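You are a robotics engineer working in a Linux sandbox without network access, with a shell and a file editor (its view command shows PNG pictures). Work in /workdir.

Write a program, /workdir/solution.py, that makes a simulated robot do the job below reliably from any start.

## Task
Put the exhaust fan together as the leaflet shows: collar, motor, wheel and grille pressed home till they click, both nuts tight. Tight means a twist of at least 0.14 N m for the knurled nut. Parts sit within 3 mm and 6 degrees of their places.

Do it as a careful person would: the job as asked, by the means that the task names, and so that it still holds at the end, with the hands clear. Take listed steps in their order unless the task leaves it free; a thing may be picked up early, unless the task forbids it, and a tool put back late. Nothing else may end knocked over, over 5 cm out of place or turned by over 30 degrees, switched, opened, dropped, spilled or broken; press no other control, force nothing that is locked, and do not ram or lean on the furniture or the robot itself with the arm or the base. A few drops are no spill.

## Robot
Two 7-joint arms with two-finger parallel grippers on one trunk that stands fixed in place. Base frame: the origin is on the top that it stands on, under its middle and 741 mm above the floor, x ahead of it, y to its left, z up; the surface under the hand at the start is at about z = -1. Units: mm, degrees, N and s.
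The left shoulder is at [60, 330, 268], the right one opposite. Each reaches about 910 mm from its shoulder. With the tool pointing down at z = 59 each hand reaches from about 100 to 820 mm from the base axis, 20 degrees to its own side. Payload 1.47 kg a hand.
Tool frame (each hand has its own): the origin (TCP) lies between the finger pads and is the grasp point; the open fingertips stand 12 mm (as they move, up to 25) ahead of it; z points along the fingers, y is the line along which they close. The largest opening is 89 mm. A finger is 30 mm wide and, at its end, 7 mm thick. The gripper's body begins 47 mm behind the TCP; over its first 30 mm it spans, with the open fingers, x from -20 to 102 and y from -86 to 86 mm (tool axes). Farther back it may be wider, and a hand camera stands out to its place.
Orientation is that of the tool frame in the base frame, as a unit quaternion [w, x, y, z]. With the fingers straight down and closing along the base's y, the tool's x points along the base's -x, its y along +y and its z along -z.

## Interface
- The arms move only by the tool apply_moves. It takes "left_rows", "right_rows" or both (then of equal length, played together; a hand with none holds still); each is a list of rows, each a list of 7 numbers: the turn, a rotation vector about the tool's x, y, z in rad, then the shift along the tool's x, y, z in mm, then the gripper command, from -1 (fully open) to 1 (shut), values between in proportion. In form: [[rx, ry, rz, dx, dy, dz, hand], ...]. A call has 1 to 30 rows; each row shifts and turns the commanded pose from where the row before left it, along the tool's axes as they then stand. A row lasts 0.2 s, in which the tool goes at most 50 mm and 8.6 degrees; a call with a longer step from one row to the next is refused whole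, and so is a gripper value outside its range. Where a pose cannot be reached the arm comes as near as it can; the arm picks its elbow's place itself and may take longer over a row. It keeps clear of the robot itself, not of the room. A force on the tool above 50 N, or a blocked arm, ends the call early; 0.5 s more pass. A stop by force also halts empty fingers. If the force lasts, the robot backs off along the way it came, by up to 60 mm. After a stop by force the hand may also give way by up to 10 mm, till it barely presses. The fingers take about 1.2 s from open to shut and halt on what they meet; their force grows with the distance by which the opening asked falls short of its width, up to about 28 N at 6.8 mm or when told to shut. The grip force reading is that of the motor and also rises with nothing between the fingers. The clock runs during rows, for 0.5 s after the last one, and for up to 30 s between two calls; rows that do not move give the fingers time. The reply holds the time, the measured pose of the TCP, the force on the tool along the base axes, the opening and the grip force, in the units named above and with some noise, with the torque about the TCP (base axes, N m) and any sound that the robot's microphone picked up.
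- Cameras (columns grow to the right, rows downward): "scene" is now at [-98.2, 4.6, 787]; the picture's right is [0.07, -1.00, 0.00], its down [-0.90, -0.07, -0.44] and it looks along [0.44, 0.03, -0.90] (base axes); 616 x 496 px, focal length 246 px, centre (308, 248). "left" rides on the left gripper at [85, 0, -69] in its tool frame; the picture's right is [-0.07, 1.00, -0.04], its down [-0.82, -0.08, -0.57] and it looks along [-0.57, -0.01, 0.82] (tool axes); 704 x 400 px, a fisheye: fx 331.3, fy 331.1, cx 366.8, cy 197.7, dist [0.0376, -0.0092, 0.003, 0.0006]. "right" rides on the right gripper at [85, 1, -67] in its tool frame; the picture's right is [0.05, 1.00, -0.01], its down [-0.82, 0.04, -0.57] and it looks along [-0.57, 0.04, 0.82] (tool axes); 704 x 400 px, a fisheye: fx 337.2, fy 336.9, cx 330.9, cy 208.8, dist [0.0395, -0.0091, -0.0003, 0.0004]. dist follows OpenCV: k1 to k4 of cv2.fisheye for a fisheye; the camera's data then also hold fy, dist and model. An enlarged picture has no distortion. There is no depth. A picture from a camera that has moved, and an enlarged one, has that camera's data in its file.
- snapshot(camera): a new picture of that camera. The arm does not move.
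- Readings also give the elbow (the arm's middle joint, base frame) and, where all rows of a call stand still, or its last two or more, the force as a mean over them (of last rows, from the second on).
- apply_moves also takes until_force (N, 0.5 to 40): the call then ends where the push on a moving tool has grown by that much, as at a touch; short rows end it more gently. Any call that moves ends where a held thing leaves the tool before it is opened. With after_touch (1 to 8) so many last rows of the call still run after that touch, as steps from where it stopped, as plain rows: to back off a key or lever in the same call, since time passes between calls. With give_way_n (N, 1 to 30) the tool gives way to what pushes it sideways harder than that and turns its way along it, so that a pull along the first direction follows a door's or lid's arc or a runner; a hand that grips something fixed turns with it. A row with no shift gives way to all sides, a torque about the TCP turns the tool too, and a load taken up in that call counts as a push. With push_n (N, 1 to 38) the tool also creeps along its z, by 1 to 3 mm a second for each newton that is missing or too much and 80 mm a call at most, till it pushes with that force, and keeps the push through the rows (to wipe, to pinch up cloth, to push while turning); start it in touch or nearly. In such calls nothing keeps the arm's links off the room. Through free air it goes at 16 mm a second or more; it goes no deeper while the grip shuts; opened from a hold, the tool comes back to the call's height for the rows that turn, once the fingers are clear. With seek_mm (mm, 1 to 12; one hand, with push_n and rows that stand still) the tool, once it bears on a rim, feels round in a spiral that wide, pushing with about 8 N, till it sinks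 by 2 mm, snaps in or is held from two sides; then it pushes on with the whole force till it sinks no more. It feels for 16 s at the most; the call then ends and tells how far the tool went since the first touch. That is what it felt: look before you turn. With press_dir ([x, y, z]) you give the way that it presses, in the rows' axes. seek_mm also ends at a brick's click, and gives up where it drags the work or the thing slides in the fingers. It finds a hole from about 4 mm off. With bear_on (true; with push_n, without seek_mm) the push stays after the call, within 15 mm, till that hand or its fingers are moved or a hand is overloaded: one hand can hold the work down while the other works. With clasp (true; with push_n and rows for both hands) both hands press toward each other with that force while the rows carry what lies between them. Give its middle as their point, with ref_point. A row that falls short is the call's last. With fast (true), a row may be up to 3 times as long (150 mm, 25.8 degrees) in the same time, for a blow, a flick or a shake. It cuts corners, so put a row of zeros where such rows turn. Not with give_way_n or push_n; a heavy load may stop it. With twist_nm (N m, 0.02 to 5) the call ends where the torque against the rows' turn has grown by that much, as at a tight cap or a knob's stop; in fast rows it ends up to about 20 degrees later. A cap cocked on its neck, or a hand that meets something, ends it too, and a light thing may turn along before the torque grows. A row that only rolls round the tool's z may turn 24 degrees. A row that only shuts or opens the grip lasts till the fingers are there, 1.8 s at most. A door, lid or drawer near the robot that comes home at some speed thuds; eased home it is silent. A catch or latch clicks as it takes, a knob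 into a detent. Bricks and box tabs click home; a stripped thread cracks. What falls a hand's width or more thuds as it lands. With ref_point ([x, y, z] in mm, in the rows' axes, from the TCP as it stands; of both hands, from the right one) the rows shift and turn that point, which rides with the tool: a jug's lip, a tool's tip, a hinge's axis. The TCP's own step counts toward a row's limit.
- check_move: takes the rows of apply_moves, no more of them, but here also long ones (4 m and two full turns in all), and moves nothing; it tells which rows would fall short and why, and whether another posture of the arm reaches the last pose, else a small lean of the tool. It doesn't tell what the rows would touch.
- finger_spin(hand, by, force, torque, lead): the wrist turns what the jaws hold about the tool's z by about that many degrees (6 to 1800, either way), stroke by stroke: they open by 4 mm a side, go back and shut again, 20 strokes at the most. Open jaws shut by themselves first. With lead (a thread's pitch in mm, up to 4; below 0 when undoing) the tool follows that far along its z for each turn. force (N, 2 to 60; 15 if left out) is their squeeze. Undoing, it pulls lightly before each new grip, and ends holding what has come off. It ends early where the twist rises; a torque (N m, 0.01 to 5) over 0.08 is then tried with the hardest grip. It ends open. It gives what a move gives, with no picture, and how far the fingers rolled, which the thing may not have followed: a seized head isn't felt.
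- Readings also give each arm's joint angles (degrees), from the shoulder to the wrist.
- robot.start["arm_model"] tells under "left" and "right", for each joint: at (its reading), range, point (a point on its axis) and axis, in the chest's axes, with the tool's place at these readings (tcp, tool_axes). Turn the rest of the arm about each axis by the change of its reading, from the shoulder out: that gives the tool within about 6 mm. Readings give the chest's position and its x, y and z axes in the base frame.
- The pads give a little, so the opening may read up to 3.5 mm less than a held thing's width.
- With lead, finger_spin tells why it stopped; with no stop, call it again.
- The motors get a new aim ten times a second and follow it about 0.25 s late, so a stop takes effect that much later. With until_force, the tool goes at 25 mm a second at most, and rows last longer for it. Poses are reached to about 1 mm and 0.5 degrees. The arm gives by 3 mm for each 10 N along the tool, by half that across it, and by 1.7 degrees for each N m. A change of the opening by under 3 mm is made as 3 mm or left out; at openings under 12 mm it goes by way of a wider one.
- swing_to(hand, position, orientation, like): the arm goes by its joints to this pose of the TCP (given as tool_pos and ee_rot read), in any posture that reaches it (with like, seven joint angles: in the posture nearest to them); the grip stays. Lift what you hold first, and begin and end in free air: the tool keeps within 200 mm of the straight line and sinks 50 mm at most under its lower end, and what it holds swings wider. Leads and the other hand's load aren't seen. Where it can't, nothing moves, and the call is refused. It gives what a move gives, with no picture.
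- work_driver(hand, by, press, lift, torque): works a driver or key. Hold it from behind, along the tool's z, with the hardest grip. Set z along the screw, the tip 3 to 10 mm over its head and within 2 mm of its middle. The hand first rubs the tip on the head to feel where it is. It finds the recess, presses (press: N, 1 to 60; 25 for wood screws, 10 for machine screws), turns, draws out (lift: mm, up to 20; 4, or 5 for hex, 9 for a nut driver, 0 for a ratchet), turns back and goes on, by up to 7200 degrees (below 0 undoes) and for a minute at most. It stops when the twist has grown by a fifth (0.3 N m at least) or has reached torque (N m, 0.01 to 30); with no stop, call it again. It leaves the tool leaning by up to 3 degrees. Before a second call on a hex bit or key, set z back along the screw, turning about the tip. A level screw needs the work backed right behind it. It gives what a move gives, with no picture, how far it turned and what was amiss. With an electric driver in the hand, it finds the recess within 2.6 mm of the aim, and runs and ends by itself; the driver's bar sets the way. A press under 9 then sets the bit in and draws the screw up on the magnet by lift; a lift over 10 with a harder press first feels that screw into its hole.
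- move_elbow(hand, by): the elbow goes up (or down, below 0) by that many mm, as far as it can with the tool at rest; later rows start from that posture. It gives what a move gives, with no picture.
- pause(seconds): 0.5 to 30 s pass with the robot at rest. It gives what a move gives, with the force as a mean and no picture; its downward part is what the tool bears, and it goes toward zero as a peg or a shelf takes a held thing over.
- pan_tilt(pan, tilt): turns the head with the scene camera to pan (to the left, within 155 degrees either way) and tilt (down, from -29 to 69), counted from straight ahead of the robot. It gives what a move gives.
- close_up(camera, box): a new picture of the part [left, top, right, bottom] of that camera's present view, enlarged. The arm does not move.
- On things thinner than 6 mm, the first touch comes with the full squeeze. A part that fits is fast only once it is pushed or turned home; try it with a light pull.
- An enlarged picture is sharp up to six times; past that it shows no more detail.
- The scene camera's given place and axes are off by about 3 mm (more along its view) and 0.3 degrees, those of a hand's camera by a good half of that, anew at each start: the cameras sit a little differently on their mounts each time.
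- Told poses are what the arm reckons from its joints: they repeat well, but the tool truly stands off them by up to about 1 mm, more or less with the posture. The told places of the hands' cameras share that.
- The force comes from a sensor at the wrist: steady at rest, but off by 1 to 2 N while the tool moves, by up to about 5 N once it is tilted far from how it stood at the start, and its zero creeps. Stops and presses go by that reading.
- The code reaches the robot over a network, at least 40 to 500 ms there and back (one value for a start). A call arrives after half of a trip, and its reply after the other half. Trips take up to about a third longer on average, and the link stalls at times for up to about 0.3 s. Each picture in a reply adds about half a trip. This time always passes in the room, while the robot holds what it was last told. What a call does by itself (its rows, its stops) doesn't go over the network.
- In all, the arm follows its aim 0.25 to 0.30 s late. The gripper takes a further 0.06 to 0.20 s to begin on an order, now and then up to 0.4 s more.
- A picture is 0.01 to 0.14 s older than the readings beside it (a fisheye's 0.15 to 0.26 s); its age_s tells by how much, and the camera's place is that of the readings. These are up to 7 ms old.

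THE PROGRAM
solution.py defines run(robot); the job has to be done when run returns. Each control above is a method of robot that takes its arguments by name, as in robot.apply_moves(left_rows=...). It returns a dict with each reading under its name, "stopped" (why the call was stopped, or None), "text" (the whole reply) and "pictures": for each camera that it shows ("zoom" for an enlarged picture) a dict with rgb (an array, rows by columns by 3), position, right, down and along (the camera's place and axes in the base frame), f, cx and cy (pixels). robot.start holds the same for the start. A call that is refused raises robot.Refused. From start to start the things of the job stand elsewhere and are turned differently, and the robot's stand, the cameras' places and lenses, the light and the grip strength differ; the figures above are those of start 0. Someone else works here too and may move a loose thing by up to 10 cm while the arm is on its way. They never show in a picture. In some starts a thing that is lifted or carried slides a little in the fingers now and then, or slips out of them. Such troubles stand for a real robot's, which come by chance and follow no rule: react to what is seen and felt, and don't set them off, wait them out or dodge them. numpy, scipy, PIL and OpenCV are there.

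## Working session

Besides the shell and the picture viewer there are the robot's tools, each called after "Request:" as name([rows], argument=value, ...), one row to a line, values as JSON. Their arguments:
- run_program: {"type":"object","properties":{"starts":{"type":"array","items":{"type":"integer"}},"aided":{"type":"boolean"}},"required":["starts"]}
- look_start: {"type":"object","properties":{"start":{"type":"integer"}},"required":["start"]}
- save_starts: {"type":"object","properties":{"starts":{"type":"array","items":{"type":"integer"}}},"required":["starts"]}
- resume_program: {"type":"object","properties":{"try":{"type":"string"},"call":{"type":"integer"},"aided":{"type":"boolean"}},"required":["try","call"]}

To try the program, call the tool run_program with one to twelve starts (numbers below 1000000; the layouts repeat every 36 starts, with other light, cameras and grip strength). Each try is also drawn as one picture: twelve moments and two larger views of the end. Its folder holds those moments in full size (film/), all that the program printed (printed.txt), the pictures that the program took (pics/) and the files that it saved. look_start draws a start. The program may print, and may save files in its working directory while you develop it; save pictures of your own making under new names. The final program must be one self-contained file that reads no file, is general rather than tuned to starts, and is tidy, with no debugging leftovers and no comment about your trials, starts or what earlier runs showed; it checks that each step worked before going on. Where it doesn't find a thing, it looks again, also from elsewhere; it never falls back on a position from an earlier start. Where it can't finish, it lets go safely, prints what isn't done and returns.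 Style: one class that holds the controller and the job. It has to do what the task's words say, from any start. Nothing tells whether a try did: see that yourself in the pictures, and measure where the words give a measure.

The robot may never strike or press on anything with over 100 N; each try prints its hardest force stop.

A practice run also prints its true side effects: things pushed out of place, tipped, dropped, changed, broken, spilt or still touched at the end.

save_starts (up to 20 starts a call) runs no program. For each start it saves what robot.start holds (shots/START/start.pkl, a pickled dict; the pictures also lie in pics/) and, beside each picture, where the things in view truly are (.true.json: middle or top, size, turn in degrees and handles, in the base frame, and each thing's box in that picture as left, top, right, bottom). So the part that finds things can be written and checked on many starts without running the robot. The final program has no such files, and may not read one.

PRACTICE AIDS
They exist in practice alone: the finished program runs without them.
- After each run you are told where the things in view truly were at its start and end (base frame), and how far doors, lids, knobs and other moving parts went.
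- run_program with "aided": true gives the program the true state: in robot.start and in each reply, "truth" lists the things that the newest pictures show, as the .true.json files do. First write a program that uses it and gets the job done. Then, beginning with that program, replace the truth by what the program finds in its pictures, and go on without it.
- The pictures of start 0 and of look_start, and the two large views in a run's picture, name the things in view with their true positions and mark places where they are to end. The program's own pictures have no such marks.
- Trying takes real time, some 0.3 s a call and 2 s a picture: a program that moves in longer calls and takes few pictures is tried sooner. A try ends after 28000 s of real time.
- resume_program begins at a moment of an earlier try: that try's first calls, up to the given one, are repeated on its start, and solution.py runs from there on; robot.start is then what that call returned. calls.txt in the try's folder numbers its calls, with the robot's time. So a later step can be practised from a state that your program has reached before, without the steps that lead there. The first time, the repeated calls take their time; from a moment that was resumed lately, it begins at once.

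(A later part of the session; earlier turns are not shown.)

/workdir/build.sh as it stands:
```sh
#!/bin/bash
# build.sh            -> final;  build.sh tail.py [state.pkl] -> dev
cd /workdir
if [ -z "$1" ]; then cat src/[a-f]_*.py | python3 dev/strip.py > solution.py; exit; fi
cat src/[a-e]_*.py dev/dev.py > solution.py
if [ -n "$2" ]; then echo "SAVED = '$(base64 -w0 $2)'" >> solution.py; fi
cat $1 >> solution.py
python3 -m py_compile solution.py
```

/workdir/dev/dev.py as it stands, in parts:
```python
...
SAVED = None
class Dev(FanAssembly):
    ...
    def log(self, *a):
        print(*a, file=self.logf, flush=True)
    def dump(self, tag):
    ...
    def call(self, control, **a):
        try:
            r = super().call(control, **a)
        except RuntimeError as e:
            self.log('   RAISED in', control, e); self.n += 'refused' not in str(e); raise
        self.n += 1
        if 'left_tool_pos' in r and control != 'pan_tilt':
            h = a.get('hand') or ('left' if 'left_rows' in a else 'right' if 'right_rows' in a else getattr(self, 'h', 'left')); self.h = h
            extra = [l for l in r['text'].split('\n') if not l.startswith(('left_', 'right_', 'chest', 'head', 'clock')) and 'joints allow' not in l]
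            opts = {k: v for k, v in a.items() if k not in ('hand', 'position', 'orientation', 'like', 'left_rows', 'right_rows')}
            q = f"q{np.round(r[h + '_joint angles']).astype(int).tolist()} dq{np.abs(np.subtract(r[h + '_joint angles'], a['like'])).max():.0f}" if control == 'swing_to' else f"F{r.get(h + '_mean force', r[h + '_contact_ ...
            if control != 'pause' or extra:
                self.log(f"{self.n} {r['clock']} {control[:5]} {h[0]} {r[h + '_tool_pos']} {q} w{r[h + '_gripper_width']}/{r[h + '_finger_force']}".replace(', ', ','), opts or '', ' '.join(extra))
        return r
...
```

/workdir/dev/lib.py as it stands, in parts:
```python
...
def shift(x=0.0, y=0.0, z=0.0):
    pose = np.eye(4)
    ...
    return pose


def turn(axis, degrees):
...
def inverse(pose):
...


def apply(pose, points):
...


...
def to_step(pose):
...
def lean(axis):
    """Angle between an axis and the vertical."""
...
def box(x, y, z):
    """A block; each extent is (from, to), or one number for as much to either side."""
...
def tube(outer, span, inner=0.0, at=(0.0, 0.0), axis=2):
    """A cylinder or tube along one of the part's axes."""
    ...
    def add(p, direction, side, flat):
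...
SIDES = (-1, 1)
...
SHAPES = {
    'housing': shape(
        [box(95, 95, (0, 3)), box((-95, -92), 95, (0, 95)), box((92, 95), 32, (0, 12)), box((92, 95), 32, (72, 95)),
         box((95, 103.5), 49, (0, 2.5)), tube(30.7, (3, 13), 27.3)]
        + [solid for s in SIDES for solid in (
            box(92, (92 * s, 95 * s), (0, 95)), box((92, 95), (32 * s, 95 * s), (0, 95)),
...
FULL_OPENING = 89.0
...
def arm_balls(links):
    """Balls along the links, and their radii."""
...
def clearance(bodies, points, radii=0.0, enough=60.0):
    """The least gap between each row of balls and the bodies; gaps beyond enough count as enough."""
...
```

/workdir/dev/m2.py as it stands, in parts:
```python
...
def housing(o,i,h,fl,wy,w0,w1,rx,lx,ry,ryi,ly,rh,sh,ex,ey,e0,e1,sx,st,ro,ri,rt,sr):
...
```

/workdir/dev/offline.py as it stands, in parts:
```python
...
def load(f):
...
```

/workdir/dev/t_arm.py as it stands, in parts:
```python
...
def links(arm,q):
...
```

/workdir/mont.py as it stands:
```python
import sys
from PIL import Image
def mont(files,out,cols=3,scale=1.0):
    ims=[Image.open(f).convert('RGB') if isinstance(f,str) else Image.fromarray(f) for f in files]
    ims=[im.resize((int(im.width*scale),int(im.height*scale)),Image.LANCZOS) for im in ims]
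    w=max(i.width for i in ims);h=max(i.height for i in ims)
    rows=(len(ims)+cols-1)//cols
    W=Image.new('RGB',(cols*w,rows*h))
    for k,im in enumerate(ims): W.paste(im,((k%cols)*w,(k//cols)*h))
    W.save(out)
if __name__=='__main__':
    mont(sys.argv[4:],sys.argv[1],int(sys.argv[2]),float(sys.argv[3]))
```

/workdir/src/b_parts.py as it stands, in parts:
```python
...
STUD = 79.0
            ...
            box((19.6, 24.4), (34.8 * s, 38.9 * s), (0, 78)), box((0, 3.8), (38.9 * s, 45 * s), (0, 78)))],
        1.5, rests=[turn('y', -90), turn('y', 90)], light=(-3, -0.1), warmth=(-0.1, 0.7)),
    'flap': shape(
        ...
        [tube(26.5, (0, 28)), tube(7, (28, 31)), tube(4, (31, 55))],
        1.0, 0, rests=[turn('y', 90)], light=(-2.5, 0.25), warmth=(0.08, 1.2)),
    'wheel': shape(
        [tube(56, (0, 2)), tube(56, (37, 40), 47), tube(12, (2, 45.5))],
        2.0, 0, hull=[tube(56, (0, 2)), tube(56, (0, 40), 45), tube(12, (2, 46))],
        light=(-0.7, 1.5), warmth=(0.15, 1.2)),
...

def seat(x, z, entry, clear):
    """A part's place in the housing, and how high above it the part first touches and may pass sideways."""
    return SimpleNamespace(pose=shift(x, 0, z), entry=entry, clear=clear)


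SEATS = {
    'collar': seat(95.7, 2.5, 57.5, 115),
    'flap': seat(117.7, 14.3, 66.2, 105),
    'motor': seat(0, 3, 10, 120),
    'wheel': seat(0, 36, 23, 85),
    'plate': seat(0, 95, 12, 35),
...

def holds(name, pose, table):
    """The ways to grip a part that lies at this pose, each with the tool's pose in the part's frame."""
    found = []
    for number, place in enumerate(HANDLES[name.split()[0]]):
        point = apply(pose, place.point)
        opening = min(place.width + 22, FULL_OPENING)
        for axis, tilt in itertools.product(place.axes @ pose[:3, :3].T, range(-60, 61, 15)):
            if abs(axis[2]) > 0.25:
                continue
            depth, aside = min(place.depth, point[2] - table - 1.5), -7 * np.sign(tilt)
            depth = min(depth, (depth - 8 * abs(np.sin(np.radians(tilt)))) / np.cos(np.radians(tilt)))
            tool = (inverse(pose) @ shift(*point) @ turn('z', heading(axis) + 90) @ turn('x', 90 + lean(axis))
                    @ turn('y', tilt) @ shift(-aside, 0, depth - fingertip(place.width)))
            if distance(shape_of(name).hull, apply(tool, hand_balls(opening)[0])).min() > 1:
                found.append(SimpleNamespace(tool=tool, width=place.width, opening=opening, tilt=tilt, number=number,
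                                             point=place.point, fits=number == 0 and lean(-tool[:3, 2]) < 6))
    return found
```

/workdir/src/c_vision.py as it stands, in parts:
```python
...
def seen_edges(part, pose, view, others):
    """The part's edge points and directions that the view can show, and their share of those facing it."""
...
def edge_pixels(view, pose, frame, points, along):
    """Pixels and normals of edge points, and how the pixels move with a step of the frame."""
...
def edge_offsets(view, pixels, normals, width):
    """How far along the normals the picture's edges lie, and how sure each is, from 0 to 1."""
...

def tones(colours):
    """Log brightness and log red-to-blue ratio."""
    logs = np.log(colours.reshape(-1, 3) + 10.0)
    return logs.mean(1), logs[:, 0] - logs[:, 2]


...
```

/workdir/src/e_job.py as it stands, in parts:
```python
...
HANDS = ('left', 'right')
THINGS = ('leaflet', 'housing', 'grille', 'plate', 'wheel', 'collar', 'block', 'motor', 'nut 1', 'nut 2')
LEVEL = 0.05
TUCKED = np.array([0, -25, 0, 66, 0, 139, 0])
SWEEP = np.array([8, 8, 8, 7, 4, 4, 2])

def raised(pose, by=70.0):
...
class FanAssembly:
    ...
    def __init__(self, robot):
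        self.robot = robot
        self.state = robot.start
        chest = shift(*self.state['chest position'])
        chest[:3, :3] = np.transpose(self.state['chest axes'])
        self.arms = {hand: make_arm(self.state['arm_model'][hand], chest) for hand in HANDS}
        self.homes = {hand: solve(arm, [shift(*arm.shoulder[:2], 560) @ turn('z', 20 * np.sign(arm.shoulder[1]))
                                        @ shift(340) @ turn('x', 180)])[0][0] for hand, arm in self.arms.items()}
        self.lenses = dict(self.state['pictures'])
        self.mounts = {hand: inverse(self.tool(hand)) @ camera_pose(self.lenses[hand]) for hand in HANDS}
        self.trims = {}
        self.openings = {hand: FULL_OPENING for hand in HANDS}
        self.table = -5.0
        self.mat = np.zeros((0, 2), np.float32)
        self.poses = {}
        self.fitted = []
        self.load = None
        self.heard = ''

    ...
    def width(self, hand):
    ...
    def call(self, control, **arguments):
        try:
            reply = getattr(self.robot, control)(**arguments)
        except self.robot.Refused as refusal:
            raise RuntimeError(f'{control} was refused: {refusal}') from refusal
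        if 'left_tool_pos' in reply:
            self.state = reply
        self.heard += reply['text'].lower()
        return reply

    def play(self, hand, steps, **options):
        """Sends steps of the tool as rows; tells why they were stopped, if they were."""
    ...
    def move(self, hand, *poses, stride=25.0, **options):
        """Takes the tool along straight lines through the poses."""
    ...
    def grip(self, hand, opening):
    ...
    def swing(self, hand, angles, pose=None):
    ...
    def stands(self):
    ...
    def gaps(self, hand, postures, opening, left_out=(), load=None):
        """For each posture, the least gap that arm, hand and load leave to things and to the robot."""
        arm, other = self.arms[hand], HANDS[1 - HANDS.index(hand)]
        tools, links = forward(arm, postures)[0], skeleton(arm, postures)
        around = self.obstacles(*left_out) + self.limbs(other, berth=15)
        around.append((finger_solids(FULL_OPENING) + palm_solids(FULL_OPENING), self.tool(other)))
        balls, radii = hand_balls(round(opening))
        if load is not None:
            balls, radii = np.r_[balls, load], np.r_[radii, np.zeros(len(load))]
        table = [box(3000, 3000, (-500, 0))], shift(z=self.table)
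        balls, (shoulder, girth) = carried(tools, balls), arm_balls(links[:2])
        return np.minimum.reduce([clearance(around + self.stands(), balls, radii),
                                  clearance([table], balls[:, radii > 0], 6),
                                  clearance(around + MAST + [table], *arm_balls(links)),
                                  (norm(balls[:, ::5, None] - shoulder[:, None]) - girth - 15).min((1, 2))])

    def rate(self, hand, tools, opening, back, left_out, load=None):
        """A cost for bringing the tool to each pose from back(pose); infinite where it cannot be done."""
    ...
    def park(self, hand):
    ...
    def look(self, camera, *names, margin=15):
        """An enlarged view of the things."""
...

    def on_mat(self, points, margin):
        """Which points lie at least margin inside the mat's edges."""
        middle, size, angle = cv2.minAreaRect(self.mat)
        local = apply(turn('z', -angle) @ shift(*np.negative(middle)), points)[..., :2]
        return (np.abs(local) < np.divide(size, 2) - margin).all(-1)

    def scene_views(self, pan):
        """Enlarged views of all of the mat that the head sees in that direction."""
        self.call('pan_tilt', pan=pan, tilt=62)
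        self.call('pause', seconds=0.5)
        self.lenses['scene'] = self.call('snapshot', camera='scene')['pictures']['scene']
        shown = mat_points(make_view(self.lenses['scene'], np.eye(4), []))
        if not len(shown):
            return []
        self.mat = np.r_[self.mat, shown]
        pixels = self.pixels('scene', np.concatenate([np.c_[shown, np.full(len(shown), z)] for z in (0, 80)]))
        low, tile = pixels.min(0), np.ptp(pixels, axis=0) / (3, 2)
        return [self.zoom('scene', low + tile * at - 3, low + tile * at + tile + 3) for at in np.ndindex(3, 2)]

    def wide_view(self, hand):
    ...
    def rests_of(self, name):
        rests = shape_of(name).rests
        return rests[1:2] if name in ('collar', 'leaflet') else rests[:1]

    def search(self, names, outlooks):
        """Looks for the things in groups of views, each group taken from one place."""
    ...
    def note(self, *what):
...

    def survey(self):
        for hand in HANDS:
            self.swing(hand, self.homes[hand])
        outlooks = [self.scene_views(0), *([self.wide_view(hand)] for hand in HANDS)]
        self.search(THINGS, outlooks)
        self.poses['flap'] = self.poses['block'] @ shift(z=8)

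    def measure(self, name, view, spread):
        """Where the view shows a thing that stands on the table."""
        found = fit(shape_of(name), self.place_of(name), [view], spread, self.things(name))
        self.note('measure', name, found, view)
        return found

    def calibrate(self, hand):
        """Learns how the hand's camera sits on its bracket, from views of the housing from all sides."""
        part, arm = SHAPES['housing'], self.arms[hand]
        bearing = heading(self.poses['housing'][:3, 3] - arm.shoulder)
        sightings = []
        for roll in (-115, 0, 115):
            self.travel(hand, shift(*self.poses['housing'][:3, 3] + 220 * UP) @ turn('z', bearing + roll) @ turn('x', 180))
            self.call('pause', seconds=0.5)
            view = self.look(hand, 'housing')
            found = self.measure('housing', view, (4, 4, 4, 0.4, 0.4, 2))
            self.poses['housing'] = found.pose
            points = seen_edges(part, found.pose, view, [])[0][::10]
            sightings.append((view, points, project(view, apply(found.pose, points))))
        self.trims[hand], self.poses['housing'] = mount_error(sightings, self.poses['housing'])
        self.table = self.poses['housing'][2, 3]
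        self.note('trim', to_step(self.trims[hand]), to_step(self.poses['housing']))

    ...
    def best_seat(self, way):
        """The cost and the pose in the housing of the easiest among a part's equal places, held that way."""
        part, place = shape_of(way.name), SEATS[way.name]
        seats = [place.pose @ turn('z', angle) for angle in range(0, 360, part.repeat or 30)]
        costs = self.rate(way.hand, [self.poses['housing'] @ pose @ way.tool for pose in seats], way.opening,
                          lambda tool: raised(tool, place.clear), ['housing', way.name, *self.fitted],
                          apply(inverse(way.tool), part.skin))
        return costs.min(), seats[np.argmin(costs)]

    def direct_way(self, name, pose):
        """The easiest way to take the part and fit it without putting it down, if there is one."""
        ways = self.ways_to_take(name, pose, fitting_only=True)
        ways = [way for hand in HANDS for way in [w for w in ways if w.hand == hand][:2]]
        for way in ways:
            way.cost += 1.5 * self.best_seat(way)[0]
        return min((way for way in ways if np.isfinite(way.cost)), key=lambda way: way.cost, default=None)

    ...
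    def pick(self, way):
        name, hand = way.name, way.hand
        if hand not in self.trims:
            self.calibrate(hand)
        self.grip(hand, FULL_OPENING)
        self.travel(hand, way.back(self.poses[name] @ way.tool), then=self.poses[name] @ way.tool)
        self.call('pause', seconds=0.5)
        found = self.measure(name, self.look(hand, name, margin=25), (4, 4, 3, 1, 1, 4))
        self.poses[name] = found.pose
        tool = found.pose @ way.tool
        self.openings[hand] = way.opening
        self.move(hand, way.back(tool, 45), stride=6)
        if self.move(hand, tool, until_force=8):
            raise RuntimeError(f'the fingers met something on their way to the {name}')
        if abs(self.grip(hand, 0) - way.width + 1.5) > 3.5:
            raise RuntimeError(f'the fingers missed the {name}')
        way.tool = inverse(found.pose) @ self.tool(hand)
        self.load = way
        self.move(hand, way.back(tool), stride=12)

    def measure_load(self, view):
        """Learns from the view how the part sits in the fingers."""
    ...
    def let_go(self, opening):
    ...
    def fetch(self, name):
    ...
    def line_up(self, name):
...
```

```bash
cd /workdir
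python3 - <<'EOF'
s=open('src/c_vision.py').read()
s=s.replace('''def tones(''','''def shows_outlet(pose, view):
    """How many edge points of the outlet's window and rails the view bears out, less those that it doesn't."""
    points, along, _ = seen_edges(SHAPES['housing'], pose, view, [])
    outlet = (np.abs(points - (98, 0, 40)) < (8, 52, 35)).all(1)
    if not outlet.any():
        return 0.0
    pixels, normals, _ = edge_pixels(view, pose, pose, points[outlet], along[outlet])
    return (edge_offsets(view, pixels, normals, 1.5)[1] - 0.3).sum()


def tones(''')
open('src/c_vision.py','w').write(s)
s=open('src/e_job.py').read()
s=s.replace('''        sightings = []
''','''        sightings, backward = [], 0.0
''')
s=s.replace('''            points = seen_edges(part, found.pose''','''            backward += shows_outlet(found.pose @ turn('z', 180), view) - shows_outlet(found.pose, view)
            points = seen_edges(part, found.pose''')
s=s.replace('''        self.table = self.poses['housing'][2, 3]
''','''        self.poses['housing'] = self.poses['housing'] @ turn('z', 180 * (backward > 0))
        self.table = self.poses['housing'][2, 3]
''')
s=s.replace("to_step(self.poses['housing']))","to_step(self.poses['housing']), backward)")
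a=s.index("    def on_mat("); b=s.index("    def scene_views")
s=s[:a]+'''    def mat_frame(self):
        """The mat's middle, with x along its length, and its half length and half width."""
        middle, size, angle = cv2.minAreaRect(self.mat)
        return shift(*middle) @ turn('z', angle + 90 * (size[1] > size[0])), max(size) / 2, min(size) / 2

    def on_mat(self, points, margin):
        """Which points lie at least margin inside the mat's edges."""
        frame, *half = self.mat_frame()
        return (np.abs(apply(inverse(frame), points)[..., :2]) < np.subtract(half, margin)).all(-1)

    def beyond_mat(self):
        """The room past the mat's ends, where other things may stand."""
        frame, half, _ = self.mat_frame()
        edge = max(half, MAT_LENGTH - half) + 70
        return [([box((edge * s, 2000 * s), 2000, (-100, 480))], frame) for s in SIDES]

'''+s[b:]
s=s.replace("LEVEL = 0.05\n","LEVEL = 0.05\nMAT_LENGTH = 1200\n")
s=s.replace("self.mat = np.r_[self.mat, shown]","self.mat = cv2.convexHull(np.r_[self.mat, shown])[:, 0]")
s=s.replace("[clearance(around + self.stands(), balls, radii),","[clearance(around + self.stands() + self.beyond_mat(), balls, radii),\n                                  clearance(self.beyond_mat(), *arm_balls(links[9:])),")
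open('src/e_job.py','w').write(s)
EOF
./build.sh dev/x1.py
```

```text
(no output)
```

Request:
run_program(starts=[25])

```text
start 25: the program crashed; ended at 114 s after 49 calls; force stops 0; side effects: none; picture: runs/016_start25/film.png
truly, at the start (base frame, mm): fan housing middle [281.0, -48.0, 45.0], turned -87.0 degrees; damper flap middle [271.0, -465.0, 44.0], turned -96.0 degrees; inlet plate middle [479.0, -426.0, 3.0], turned -18.0 degrees; duct collar middle [393.0, -235.0, 26.0], turned 51.0 degrees; fan motor middle [94.0, -148.0, 20.0], turned 147.0 degrees; blower wheel middle [197.0, 214.0, 15.0], turned 2.0 degrees; knurled nut middle [477.0, -127.0, 0.0], turned 73.0 degrees; knurled nut middle [147.0, -279.0, 0.0], turned 58.0 degrees; fan grille middle [378.0, 254.0, 20.0], turned -98.0 degrees; slotted block middle [271.0, -466.0, 10.0], turned -96.0 degrees; leaflet middle [659.0, -53.0, 125.0], turned -87.0 degrees
truly, at the end (base frame, mm): fan housing middle [281.0, -48.0, 45.0], turned -87.0 degrees; damper flap middle [271.0, -465.0, 44.0], turned -96.0 degrees; inlet plate middle [479.0, -426.0, 3.0], turned -18.0 degrees; duct collar middle [411.0, -271.0, 27.0], turned 89.0 degrees; fan motor middle [94.0, -148.0, 20.0], turned 147.0 degrees; blower wheel middle [197.0, 214.0, 15.0], turned 2.0 degrees; knurled nut middle [477.0, -127.0, 0.0], turned 73.0 degrees; knurled nut middle [147.0, -279.0, 0.0], turned 58.0 degrees; fan grille middle [378.0, 254.0, 20.0], turned -98.0 degrees; clean filter middle [577.0, 781.0, 192.0], turned -87.0 degrees; green wall tile middle [353.0, 737.0, 64.0], turned -88.0 degrees; green wall tile middle [353.0, 738.0, 72.0], turned -89.0 degrees; green wall tile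 middle [353.0, 738.0, 56.0], turned -88.0 degrees
Traceback (most recent call last):
  File "solution.py", line 1324, in run
    j.fetch('collar'); j.dump('fetched')
    ~~~~~~~^^^^^^^^^^
  File "solution.py", line 1248, in fetch
    return self.pick(way)
           ~~~~~~~~~^^^^^
  File "solution.py", line 1216, in pick
    raise RuntimeError(f'the fingers missed the {name}')
RuntimeError: the fingers missed the collar
```

```bash
cd /workdir; d=$(ls -d runs/* | tail -1); tail -n +21 $d/log.txt | sed 's/the commanded pose.*//' | cut -c1-220
```

```text
   trim [-0.11 -1.13 -0.96  0.14  0.07 -0.21] [281.12 -44.62  -8.35   0.02  -0.2  -87.  ] 188.9810540901271
24 62.4 apply l [279.6,-42.8,211.6] F[-0.11,-0.11,-0.04] T[0.01,-0.03,0.01] w88.8/0.1  
25 64.2 swing l [401.5,-217.4,125.7] q[49,36,0,87,36,56,80] dq1 w88.8/0.1  
   measure collar 0.83/1.00 [ 361.57 -275.29   -8.11] d [-3.3   5.94  1.59  0.5   0.01  0.1 ] o004_collar.jpg
28 68.1 apply l [398.0,-228.8,100.8] F[-0.8,-0.1,0.7] T[0.04,-0.14,0.05] w88.8/0.0  
29 70.9 apply l [384.6,-246.8,62.2] F[-0.7,-0.1,0.4] T[0.04,-0.11,0.05] w88.8/0.1 {'until_force': 8} 
30 73.1 apply l [384.6,-246.6,62.5] F[-0.76,-0.17,0.73] T[0.04,-0.07,0.05] w73.5/27.5  
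31 76.0 apply l [406.6,-218.9,122.2] F[-0.9,-0.1,0.4] T[0.04,-0.14,0.05] w25.5/2.0  stopped in row 7 (left hand): the held thing left the tool; 
32 78.4 swing l [384.3,-195.2,254.1] q[49,26,1,82,27,72,81] dq0 w0.0/22.6  
33 81.3 swing l [581.7,288.1,222.0] q[25,10,1,121,-69,68,125] dq0 w0.0/22.6  
34 83.5 swing l [581.7,407.9,71.7] q[9,24,0,128,-93,54,147] dq0 w0.0/22.5  
   load collar 0.07/0.91 [617.47 470.94  34.13] d [-1.9   0.04 -0.71  0.5  -2.56  0.07] o005_collar.jpg
37 87.6 apply l [580.4,405.8,37.5] F[0.2,1.7,-2.1] T[0.12,-0.12,-0.08] w0.0/22.7  
38 90.4 apply l [580.0,405.2,24.5] F[0.3,1.6,-2.0] T[0.11,-0.12,-0.07] w0.0/22.6 {'until_force': 3} 
39 92.6 apply l [579.9,405.2,24.6] F[0.38,1.7,-2.06] T[0.13,-0.12,-0.06] w88.8/0.1  
40 94.6 apply l [580.5,404.9,94.7] F[0.4,1.7,-2.1] T[0.13,-0.12,-0.08] w88.8/0.0  
41 95.8 apply l [580.7,404.8,94.6] F[0.31,1.62,-2.18] T[0.11,-0.11,-0.07] w88.8/0.0  
42 98.5 swing l [579.3,507.6,245.1] q[6,14,-4,114,-69,72,146] dq4 w88.8/0.0  
43 101.5 swing l [558.4,476.4,174.7] q[-6,16,2,109,-35,65,52] dq2 w88.8/0.1  
44 104.3 swing l [596.0,432.8,165.4] q[-12,18,1,105,0,58,-41] dq1 w88.8/0.1  
   measure collar 0.03/1.00 [620.21 468.58 -11.63] d [-0.85  3.08 -2.   -0.05  0.46  7.46] o006_collar.jpg
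47 109.0 apply l [602.6,428.8,140.1] F[-0.2,-0.2,-0.1] T[0.03,-0.03,0.01] w29.1/0.1  
48 111.8 apply l [603.0,429.1,93.2] F[-0.2,-0.2,-0.1] T[0.03,-0.03,0.01] w29.1/0.2 {'until_force': 8} 
49 113.5 apply l [603.1,429.2,93.4] F[-0.24,-0.23,-0.07] T[0.09,-0.02,0.01] w0.0/22.0  
```

```bash
cd /workdir; python3 - <<'EOF'
s=open('src/b_parts.py').read()
s=s.replace("rests=[turn('y', -90), turn('y', 90)], light=(-3, -0.1)","rests=[turn('y', -90), turn('y', 90), turn('y', -150)] + [turn('y', 6) @ turn('x', 90 * s) for s in SIDES],\n        light=(-3, -0.1)")
s=s.replace("1.0, 0, rests=[turn('y', 90)], light=(-2.5","1.0, 0, rests=[turn('y', 90), turn('y', 130)], light=(-2.5")
s=s.replace("2.0, 0, hull=[tube(56, (0, 2))","2.0, 0, rests=[turn('y', 90), turn('y', 172)], hull=[tube(56, (0, 2))")
open('src/b_parts.py','w').write(s)
s=open('src/e_job.py').read()
s=s.replace('''        self.heard += reply['text'].lower()
''','''        self.heard += ''.join(line for line in reply['text'].splitlines() if line.startswith('heard'))
        if self.load and self.width(self.load.hand) < self.load.width - 5.5:
            name, self.load = self.load.name, None
            del self.poses[name]
            self.dropped.add(name)
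            raise RuntimeError(f'the {name} slipped out of the fingers')
''')
s=s.replace("        self.fitted = []\n","        self.fitted = []\n        self.dropped = set()\n")
s=s.replace("        return rests[1:2] if name in ('collar', 'leaflet') else rests[:1]","        return rests if name in self.dropped else rests[1:2] if name in ('collar', 'leaflet') else rests[:1]")
a=s.index("    def survey("); b=s.index("    def measure(")
s=s[:a]+'''    def find(self, *names):
        for hand in HANDS:
            self.park(hand)
        self.search(names, [self.scene_views(0), *([self.wide_view(hand)] for hand in HANDS)])
        missing = [name for name in names if name not in self.poses]
        if missing:
            raise RuntimeError(f'not found: {", ".join(missing)}')

    def survey(self):
        for hand in HANDS:
            self.swing(hand, self.homes[hand])
        self.find(*THINGS)
        self.poses['flap'] = self.poses['block'] @ shift(z=8)

'''+s[b:]
s=s.replace('''        self.poses[name] = found.pose
        tool = found.pose @ way.tool''','''        if found.score < 0.45:
            del self.poses[name]
            self.dropped.add(name)
            raise RuntimeError(f'the {name} is no longer where it was')
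        self.poses[name] = found.pose
        tool = found.pose @ way.tool''')
s=s.replace("        self.grip(hand, FULL_OPENING)\n        self.travel","        if self.openings[hand] < FULL_OPENING:\n            self.grip(hand, FULL_OPENING)\n        self.travel")
s+='''
    def insert(self, name):
        hand, place = self.load.hand, SEATS[name]
        over = self.line_up(name)
        out = 3 * (name == 'collar')
        if self.move(hand, over(place.clear, out), over(place.entry + 10, out), over(place.entry + 6), until_force=8):
            raise RuntimeError(f'the {name} met something above its place')
        self.call('pause', seconds=0.5)
        self.measure_load(self.look(hand, name))
        self.move(hand, over(place.entry + 3))
        self.note('left', to_step(inverse(over(0)) @ self.tool(hand)))
        self.dump('over' + name)
        self.move(hand, over(-10), stride=3, until_force=5)
        self.note('left', to_step(inverse(over(0)) @ self.tool(hand)))
        if name.startswith('nut'):
            self.dump('on' + name)
            self.load, load = None, self.load
            for _ in range(3):
                reply = self.call('finger_spin', hand=hand, by=1800, lead=1.0, torque=0.2)
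                if reply['stopped']:
                    break
            self.load = load
        else:
            for force in (6,) if name in ('flap', 'plate') else (10, 20, 30, 38):
                self.play(hand, np.zeros((6, 6)), push_n=force)
                self.note('left', to_step(inverse(over(0)) @ self.tool(hand)))
        self.let_go(self.load.width + 7)
        self.grip(hand, FULL_OPENING)
        view = self.look(hand, 'housing', name)
        a = self.measure('housing', view, (1, 1, 1, .1, .1, 1)).pose
        b = self.measure(name, view, (2, 2, 3, 1, 1, 1)).pose
        self.note('REL', name, to_step(inverse(a) @ b))
        self.fitted.append(name)

    def install(self, name):
        for _ in range(5):
            try:
                if name not in self.poses:
                    self.find(name)
                if not self.load:
                    self.fetch(name)
                return self.insert(name)
            except RuntimeError as trouble:
                print(f'Trying again: {trouble}.')
                self.note('TROUBLE', trouble)
                for hand in HANDS:
                    if self.tool(hand)[2, 3] < 200:
                        self.move(hand, raised(self.tool(hand), 60))
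        raise RuntimeError(f'the {name} could not be fitted')
'''
open('src/e_job.py','w').write(s)
s=open('dev/dev.py').read()
s=s.replace("self.log('   RAISED in', control, e);","self.log('   RAISED in', control, e, self.state['clock'], self.tool(getattr(self,'h','left'))[:3,3], self.state['stopped']);")
s=s.replace("' '.join(extra))","' '.join(extra).split('; the commanded')[0].replace('the force on the tool changed by as much as was asked','TOUCH'))")
open('dev/dev.py','w').write(s)
EOF
cat > dev/x3.py <<'EOF'
def run(robot):
    j=Dev(robot)
    try:
        if not SAVED: j.survey()
        for name in SEATS:
            if name not in j.fitted:
                j.dump('before'+name); j.install(name)
    except Exception: j.log(traceback.format_exc()); print('EXC')
EOF
./build.sh dev/x3.py; cd dev; python3 t_plan.py 8 9 10 11 13 15 17 18 19 20 2>&1 | cut -c1-200
```

```text
8 col:l(76,-30)3.7>r0.1 fla:r(8,-30)0.3>l0.0 mot:l(8,-30)0.6>l0.0 whe:l0.0 pla:l0.0 nut:r(23,-15)1.6>l0.0 nut:l(23,-30)0.7>l0.0 gri:l0.0 18s
9 col:r(78,-30)1.9>r0.3 fla:r(8,-30)0.3>r0.0 mot:r0.0 whe:r(24,-30)0.3>r0.0 pla:r0.0 nut:r(23,-15)0.4>r0.0 nut:r1.6 gri:l0.0 12s
10 col:l(76,-30)2.5>l(78,0)1.0>l(78,0)1.0>LOOP fla:l5.4 mot:r0.0 whe:r(24,-15)0.1>r0.0 pla:r0.7 nut:r0.0 nut:l0.0 gri:l1.2 24s
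11 col:l(76,-30)2.3>r(76,-30)3.4>r0.0 fla:r1.0 mot:r(8,-30)1.7>l0.0 whe:l(24,-30)0.3>l0.0 pla:r0.0 nut:r(23,-30)1.6>l0.0 nut:l0.2 gri:l0.0 21s
13 col:r(78,-30)1.5>l0.1 fla:r(8,-45)0.6>l0.4 mot:l(8,-30)0.3>l0.3 whe:l(24,-30)0.3>l1.2 pla:r0.1 nut:l2.5 nut:l(23,15)1.4>l1.3 gri:l0.0 17s
15 col:r(76,-45)3.3>r0.2 fla:l1.9 mot:l0.1 whe:l(24,-15)0.1>l0.0 pla:l0.1 nut:r(23,30)0.5>l0.0 nut:l0.0 gri:l0.0 12s
17 col:r(78,-15)1.1>l(78,0)1.0>l(78,0)1.0>LOOP fla:r(8,-45)0.6>l0.0 mot:l(8,-30)0.3>l0.0 whe:l(24,-15)0.1>l0.0 pla:l0.1 nut:r8.2 nut:r2.2 gri:l0.0 29s
18 col:r(78,-30)1.4>r(78,-15)1.1>r(78,-15)1.1>LOOP fla:r(8,-30)0.3>r0.0 mot:r(8,-30)0.5>l0.0 whe:r0.1 pla:r0.1 nut:l1.6 nut:l0.7 gri:l0.0 27s
19 col:l(76,-30)2.8>l1.9 fla:l(8,-30)0.3>l0.0 mot:r(8,-30)0.3>r0.0 whe:r0.0 pla:r(13,30)0.4>l0.0 nut:l(23,45)7.5>l0.0 nut:l0.0 gri:l0.0 14s
20 col:l(78,45)2.3>r0.1 fla:r0.1 mot:r0.0 whe:r(24,-15)0.1>r0.0 pla:r0.0 nut:r(23,-15)0.4>r0.0 nut:l(23,-30)2.4>r0.0 gri:l0.0 17s
```

```bash
cd /workdir; python3 - <<'EOF'
s=open('src/b_parts.py').read()
s=s.replace("fits=number == 0 and lean(-tool[:3, 2]) < 6))","fits=number == 0 and lean(-tool[:3, 2]) < SEATS[name].slant + 4))")
a=s.index("def seat("); b=s.index("def holds(")
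s=s[:a]+'''def seat(x, z, entry, clear, slant):
    """A part's place in the housing.

    The part first touches entry above it and may pass sideways clear above it; the hand may lean by slant.
    """
    return SimpleNamespace(pose=shift(x, 0, z), entry=entry, clear=clear, slant=slant)


SEATS = {
    'collar': seat(95.7, 2.5, 57.5, 115, 15),
    'flap': seat(117.7, 14.3, 66.2, 105, 45),
    'motor': seat(0, 3, 10, 120, 15),
    'wheel': seat(0, 36, 23, 85, 15),
    'plate': seat(0, 95, 12, 35, 30),
    'nut 1': seat(STUD, 97, 10, 40, 0),
    'nut 2': seat(-STUD, 97, 10, 40, 0),
    'grille': seat(0, 85, 12, 55, 15),
}


'''+s[b:]
open('src/b_parts.py','w').write(s)
s=open('src/e_job.py').read()
a=s.index("        costs = self.rate(way.hand, [self.poses['housing'] @ pose @ way.tool"); b=s.index("        return costs.min(), seats")
s=s[:a]+'''        costs = self.rate(way.hand, [self.poses['housing'] @ pose @ way.tool for pose in seats], way.width,
                          lambda tool: raised(tool, place.clear), [way.name])
'''+s[b:]
s=s.replace("push_n=force)","push_n=force, press_dir=(-self.tool(hand)[2, :3]).tolist())")
s=s.replace("            way.cost += 1.5 * self.best_seat(way)[0]","            way.cost += 1.5 * self.best_seat(way)[0] + abs(way.tilt) / 15")
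open('src/e_job.py','w').write(s)
EOF
./build.sh dev/x3.py
```

```text
(no output)
```

Request:
run_program(starts=[20])

```text
start 20: the program ran to its end; ended at 469 s after 254 calls; force stops 0; side effects: none; picture: runs/017_start20/film.png
truly, at the start (base frame, mm): fan housing middle [275.0, -65.0, 52.0], turned -82.0 degrees; damper flap middle [296.0, -486.0, 50.0], turned -48.0 degrees; inlet plate middle [516.0, -458.0, 10.0], turned -113.0 degrees; duct collar middle [239.0, -312.0, 32.0], turned 87.0 degrees; fan motor middle [467.0, 88.0, 26.0], turned -31.0 degrees; blower wheel middle [162.0, 184.0, 21.0], turned 25.0 degrees; knurled nut middle [260.0, -400.0, 7.0], turned -156.0 degrees; knurled nut middle [22.0, -230.0, 7.0], turned 64.0 degrees; fan grille middle [449.0, 274.0, 26.0], turned 176.0 degrees; leaflet middle [683.0, -74.0, 131.0], turned -89.0 degrees; slotted block middle [297.0, -487.0, 16.0], turned -48.0 degrees
truly, at the end (base frame, mm): fan housing middle [275.0, -67.0, 52.0], turned -82.0 degrees; damper flap middle [80.0, -135.0, 2.0], turned 60.0 degrees; inlet plate middle [516.0, -458.0, 10.0], turned -113.0 degrees; duct collar middle [293.0, -191.0, 51.0], turned -82.0 degrees; fan motor middle [467.0, 88.0, 26.0], turned -31.0 degrees; blower wheel middle [162.0, 184.0, 21.0], turned 25.0 degrees; knurled nut middle [260.0, -400.0, 7.0], turned -156.0 degrees; knurled nut middle [22.0, -230.0, 7.0], turned 64.0 degrees; fan grille middle [449.0, 274.0, 26.0], turned 176.0 degrees
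Trying again: the collar slipped out of the fingers.
Trying again: the collar cannot be taken so that it fits.
Trying again: the collar cannot be taken so that it fits.
Trying again: the collar is no longer where it was.
Trying again: the flap is no longer where it was.
Trying again: no hand can take the flap where it lies.
Trying again: no hand can take the flap where it lies.
Trying again: no hand can take the flap where it lies.
Trying again: no hand can take the flap where it lies.
EXC
```

```bash
cd /workdir; d=$(ls -d runs/* | tail -1); tail -n +21 $d/log.txt | grep -v " swing .*[0-9]  $" | grep -v "apply .*[0-9]  $" | cut -c1-200
```

```text
   trim [-0.68  0.76  0.57 -0.05 -0.03  0.04] [274.38 -60.77   1.3   -0.02   0.03 -81.83] -168.5323591442997
   measure collar 0.88/1.00 [ 235.95 -359.53    0.54] d [ 6.81 -1.52  2.66  0.07 -0.05 -0.14] o004_collar.jpg
30 70.9 apply l [238.2,-308.0,38.8] F[-0.3,-0.3,-0.3] T[0.0,-0.01,0.03] w88.9/0.1 {'until_force': 8} 
   RAISED in swing_to the collar slipped out of the fingers 77.1 [ 339.8 -265.   139.2] stopped (left hand): the held thing left the tool; the commanded pose is now the measured one
   TROUBLE the collar slipped out of the fingers
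   search collar 0.84/1.00 [ 395.77 -266.76   -3.77] d  
   measure housing 0.81/0.99 [274.8  -58.2   -1.83] d [-2.48  0.78 -3.13 -0.05  0.25  0.18] o005_housing.jpg
   measure housing 0.78/0.97 [272.28 -61.06  -1.5 ] d [ 2.46 -2.91  0.34 -0.09 -0.32 -0.11] o006_housing.jpg
   measure housing 0.75/0.99 [275.79 -62.67  -1.91] d [ 2.1   3.25 -0.41  0.25 -0.11  0.12] o007_housing.jpg
   trim [ 1.23 -0.93  0.05  0.21  0.08  0.02] [274.39 -60.67  -2.77  -0.06   0.02 -81.66] -194.90960512464662
   measure collar 0.84/1.00 [ 395.29 -266.71   -2.52] d [ 1.25 -0.3   0.38  0.14 -0.02 -0.02] o008_collar.jpg
63 142.7 apply r [353.4,-225.1,34.1] F[0.0,-0.1,0.2] T[0.0,0.01,0.0] w88.9/0.0 {'until_force': 8} 
   load collar 0.81/0.85 [ 409.5  -279.58   41.44] d [-0.19  0.75 -0.03  0.39 -0.03  0.1 ] o009_collar.jpg
70 153.8 apply r [350.3,-281.0,34.3] F[0.2,0.3,0.2] T[-0.02,-0.02,0.01] w77.9/27.0 {'until_force': 3} stopped in row 10 (right hand): TOUCH
   measure collar 0.83/1.00 [ 409.45 -280.81   -2.35] d [ 0.5   0.07 -0.24 -0.29 -0.01 -0.09] o010_collar.jpg
77 165.8 apply r [356.3,-280.8,30.9] F[0.3,0.1,0.3] T[-0.02,0.05,0.01] w88.9/0.0 {'until_force': 8} 
   load collar 0.70/0.80 [ 409.63 -279.65   36.87] d [-0.48  0.05  0.15  0.04 -0.05  0.01] o011_collar.jpg
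84 176.0 apply r [357.1,-280.1,30.7] F[0.6,-0.1,0.2] T[-0.06,-0.02,0.01] w77.9/27.1 {'until_force': 3} stopped in row 8 (right hand): TOUCH
   measure collar 0.84/1.00 [ 409.99 -279.86   -2.66] d [0.47 0.09 0.2  0.01 0.04 0.02] o012_collar.jpg
91 187.8 apply r [356.4,-280.0,30.0] F[0.0,0.3,-0.3] T[-0.06,0.0,0.0] w88.9/0.1 {'until_force': 8} 
   load collar 0.71/0.80 [ 410.05 -279.76   37.17] d [-0.07  0.3  -0.26  0.   -0.12 -0.02] o013_collar.jpg
98 198.1 apply r [356.3,-280.1,30.4] F[-0.1,0.0,0.0] T[-0.02,-0.04,-0.01] w77.9/27.3 {'until_force': 3} stopped in row 8 (right hand): TOUCH
   TROUBLE the collar cannot be taken so that it fits
   measure collar 0.83/1.00 [ 409.84 -280.41   -2.7 ] d [ 0.03 -0.33  0.41 -0.12  0.09  0.03] o014_collar.jpg
106 211.5 apply r [356.1,-280.0,30.5] F[-0.1,0.1,-0.1] T[-0.02,-0.01,0.0] w88.9/0.1 {'until_force': 8} 
   load collar 0.73/0.80 [ 409.99 -279.97   37.24] d [-0.17  0.31 -0.28  0.03 -0.04 -0.04] o015_collar.jpg
113 221.9 apply r [356.9,-280.3,30.7] F[0.0,0.3,-0.1] T[-0.05,-0.02,0.02] w77.9/27.7 {'until_force': 3} stopped in row 9 (right hand): TOUCH
   measure collar 0.84/1.00 [ 410.97 -280.18   -2.44] d [ 0.54 -0.21 -0.05 -0.04  0.07  0.04] o016_collar.jpg
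120 233.5 apply r [357.8,-280.2,31.0] F[0.2,0.2,-0.2] T[-0.05,0.02,0.0] w88.9/0.2 {'until_force': 8} 
   load collar 0.72/0.79 [ 409.67 -279.87   37.54] d [ 0.07 -0.1   0.17  0.08 -0.06 -0.02] o017_collar.jpg
127 243.8 apply r [357.3,-279.4,30.9] F[-0.2,0.2,-0.2] T[-0.03,-0.02,0.01] w77.9/27.6 {'until_force': 3} stopped in row 8 (right hand): TOUCH
   measure collar 0.83/1.00 [ 410.58 -279.68   -2.55] d [-0.08 -0.21  0.02  0.01  0.06  0.  ] o018_collar.jpg
134 255.5 apply r [357.1,-279.7,31.2] F[-0.1,0.0,-0.4] T[-0.02,-0.02,0.01] w88.9/0.0 {'until_force': 8} 
   load collar 0.71/0.81 [ 409.5  -279.62   36.96] d [-0.19  0.16  0.28 -0.01 -0.02 -0.  ] o019_collar.jpg
141 265.6 apply r [356.4,-279.9,31.1] F[0.1,0.0,-0.4] T[-0.02,0.04,0.02] w77.9/27.0 {'until_force': 3} stopped in row 7 (right hand): TOUCH
   TROUBLE the collar cannot be taken so that it fits
   measure collar 0.83/1.00 [ 410.04 -279.43   -2.77] d [ 0.07  0.19 -0.34 -0.15  0.02 -0.01] o020_collar.jpg
149 279.1 apply r [356.5,-279.0,31.2] F[0.0,0.3,-0.2] T[-0.06,-0.02,0.01] w88.9/0.1 {'until_force': 8} 
   load collar 0.28/0.89 [ 408.07 -278.85   33.88] d [-4.45  0.9   1.8   0.29  1.63  0.21] o021_collar.jpg
156 288.6 apply r [359.0,-279.8,50.2] F[0.2,0.1,-0.8] T[-0.03,0.03,0.01] w77.9/27.4 {'until_force': 3} stopped in row 4 (right hand): TOUCH
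   measure collar 0.41/1.00 [ 414.4  -277.57    4.  ] d [-8.72  1.74 -3.28  0.1   0.37 -1.36] o022_collar.jpg
   TROUBLE the collar is no longer where it was
   search collar 0.84/1.00 [ 414.58 -280.53   -5.63] d  
   measure collar 0.79/1.00 [ 411.42 -280.02    1.29] d [ 6.93  0.51  3.17  0.2  -0.05 -0.05] o023_collar.jpg
181 348.5 apply l [361.9,-280.3,39.9] F[-0.2,-0.1,-0.4] T[0.02,-0.05,0.0] w88.9/0.0 {'until_force': 8} 
   load collar 0.76/0.86 [463.42 -90.01  37.19] d [-0.54 -0.29 -0.31 -0.    0.32 -0.05] o024_collar.jpg
189 362.2 apply l [483.4,-55.8,50.7] F[0.0,-0.1,0.1] T[-0.04,-0.05,0.02] w77.9/27.2 {'until_force': 3} stopped in row 6 (left hand): TOUCH
   measure collar 0.80/1.00 [462.28 -92.03   1.06] d [-2.49 -0.45  1.27 -0.15 -0.14 -0.02] o025_collar.jpg
197 378.1 apply l [483.4,-55.3,107.4] F[-0.1,-0.1,-0.3] T[0.03,-0.02,0.0] w29.3/0.0 {'until_force': 8} 
   load collar 0.82/0.81 [ 288.7  -155.69  114.86] d [ 0.11  0.17  0.11  0.16  0.25 -0.18] o026_collar.jpg
   measure housing 0.72/0.56 [274.51 -60.56   0.77] d [-0.09  0.13  3.54  0.04 -0.01 -0.2 ] o027_housing.jpg
205 392.0 apply l [294.8,-196.0,173.6] F[-0.1,-0.5,-1.3] T[0.02,-0.05,0.02] w8.7/27.6 {'until_force': 8} 
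   load collar 0.84/0.77 [ 288.05 -154.7    67.32] d [ 0.3   0.02 -0.07 -0.03 -0.02 -0.04] o028_collar.jpg
   left [  0.8   -0.07 -60.77   0.31  -0.16   0.32]
== state 208 overcollar
209 399.9 apply l [294.2,-196.5,111.7] F[-0.3,0.2,0.8] T[0.08,-0.04,0.0] w8.7/27.7 {'until_force': 5} stopped in row 23 (left hand): TOUCH
   left [ 0.18 -0.38 -1.77  0.2  -0.17 -0.25]
210 401.8 apply l [294.4,-197.3,111.0] F[-1.05,1.92,7.56] T[0.4,0.06,-0.06] w9.1/28.0 {'push_n': 10, 'press_dir': [0.0013944866758498716, 0.008128836964100472, 0.9999659881298574]} 
   left [ 0.1  -1.19 -1.07  0.09 -0.18 -0.02]
211 403.6 apply l [294.7,-199.2,109.5] F[-1.51,4.23,16.45] T[0.46,0.2,-0.09] w9.1/27.8 {'push_n': 20, 'press_dir': [0.0015570151738933783, 0.006131998062736904, 0.9999799869514922]} heard: snap
   left [ 0.08 -3.11  0.44  0.2  -0.17 -0.02]
212 405.5 apply l [295.5,-203.5,107.2] F[-1.92,2.19,25.6] T[0.57,0.03,-0.08] w9.9/28.0 {'push_n': 30, 'press_dir': [0.0014109100369738485, 0.008127242071135883, 0.999965978055846]} 
   left [-0.1  -7.47  2.76  0.89 -0.24  0.09]
213 407.4 apply l [295.5,-203.6,107.1] F[-3.71,6.6,36.37] T[0.64,0.08,0.07] w9.9/28.5 {'push_n': 38, 'press_dir': [0.0025497925041304036, 0.02024223028789239, 0.9997918536731322]} 
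   left [-0.08 -7.57  2.86  0.89 -0.24  0.09]
   measure housing 0.71/0.50 [274.88 -62.4    1.14] d [ 1.88  0.1   0.36  0.03 -0.01 -0.09] o029_housing.jpg
   measure collar 0.82/0.87 [ 288.26 -156.97    4.59] d [-7.48 -0.65  4.84 -0.12  1.09  0.07] o030_collar.jpg
   REL collar [95.51 -0.    3.38  0.08  0.21  0.07]
== state 217 beforeflap
   measure flap 0.79/0.89 [ 295.3  -486.31    4.08] d [-2.11  0.59  1.08  0.09  0.48 -0.99] o031_flap.jpg
224 431.8 apply r [292.6,-487.2,103.7] F[0.9,0.6,0.2] T[-0.1,0.11,0.0] w30.0/0.0 {'until_force': 8} 
   load flap 0.83/0.79 [ 98.58 -97.43  39.37] d [-1.33 -2.74  1.88 -1.33  0.87 -0.32] o032_flap.jpg
233 446.0 apply r [102.3,-100.9,96.4] F[0.0,0.0,0.2] T[-0.08,0.0,0.01] w8.0/27.9 {'until_force': 3} stopped in row 7 (right hand): TOUCH
   measure flap 0.35/1.00 [104.07 -97.15  -2.03] d [-4.39  2.87 -0.46 -0.17 -0.66  0.23] o033_flap.jpg
   TROUBLE the flap is no longer where it was
   search flap 0.84/1.00 [103.09 -95.37  -1.9 ] d  
   TROUBLE no hand can take the flap where it lies
   TROUBLE no hand can take the flap where it lies
   TROUBLE no hand can take the flap where it lies
   TROUBLE no hand can take the flap where it lies
Traceback (most recent call last):
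  File "solution.py", line 1397, in run
    j.dump('before'+name); j.install(name)
                           ~~~~~~~~~^^^^^^
  File "solution.py", line 1336, in install
    raise RuntimeError(f'the {name} could not be fitted')
RuntimeError: the flap could not be fitted
```

```bash
cd /workdir
cd dev; cat > t1.py <<'EOF'
from offline import *
rec=pickle.load(open('/workdir/runs/008_start20/rec.pkl','rb')); st=rec['state']
ims=[]
for f in ['/workdir/runs/009_start16/pics/'+x for x in sorted(__import__('os').listdir('/workdir/runs/009_start16/pics')) if x.endswith('zoom.png')][1:]+['/workdir/runs/008_start20/pics/013_zoom.png']:
    p=load(f); im=(255*(p['rgb']/255.)**.55).astype(np.uint8)[370:704]; ims.append(im)
mont(ims,'/workdir/v/a.png',1,2)
EOF
python3 t1.py
```

```text
(no output)
```

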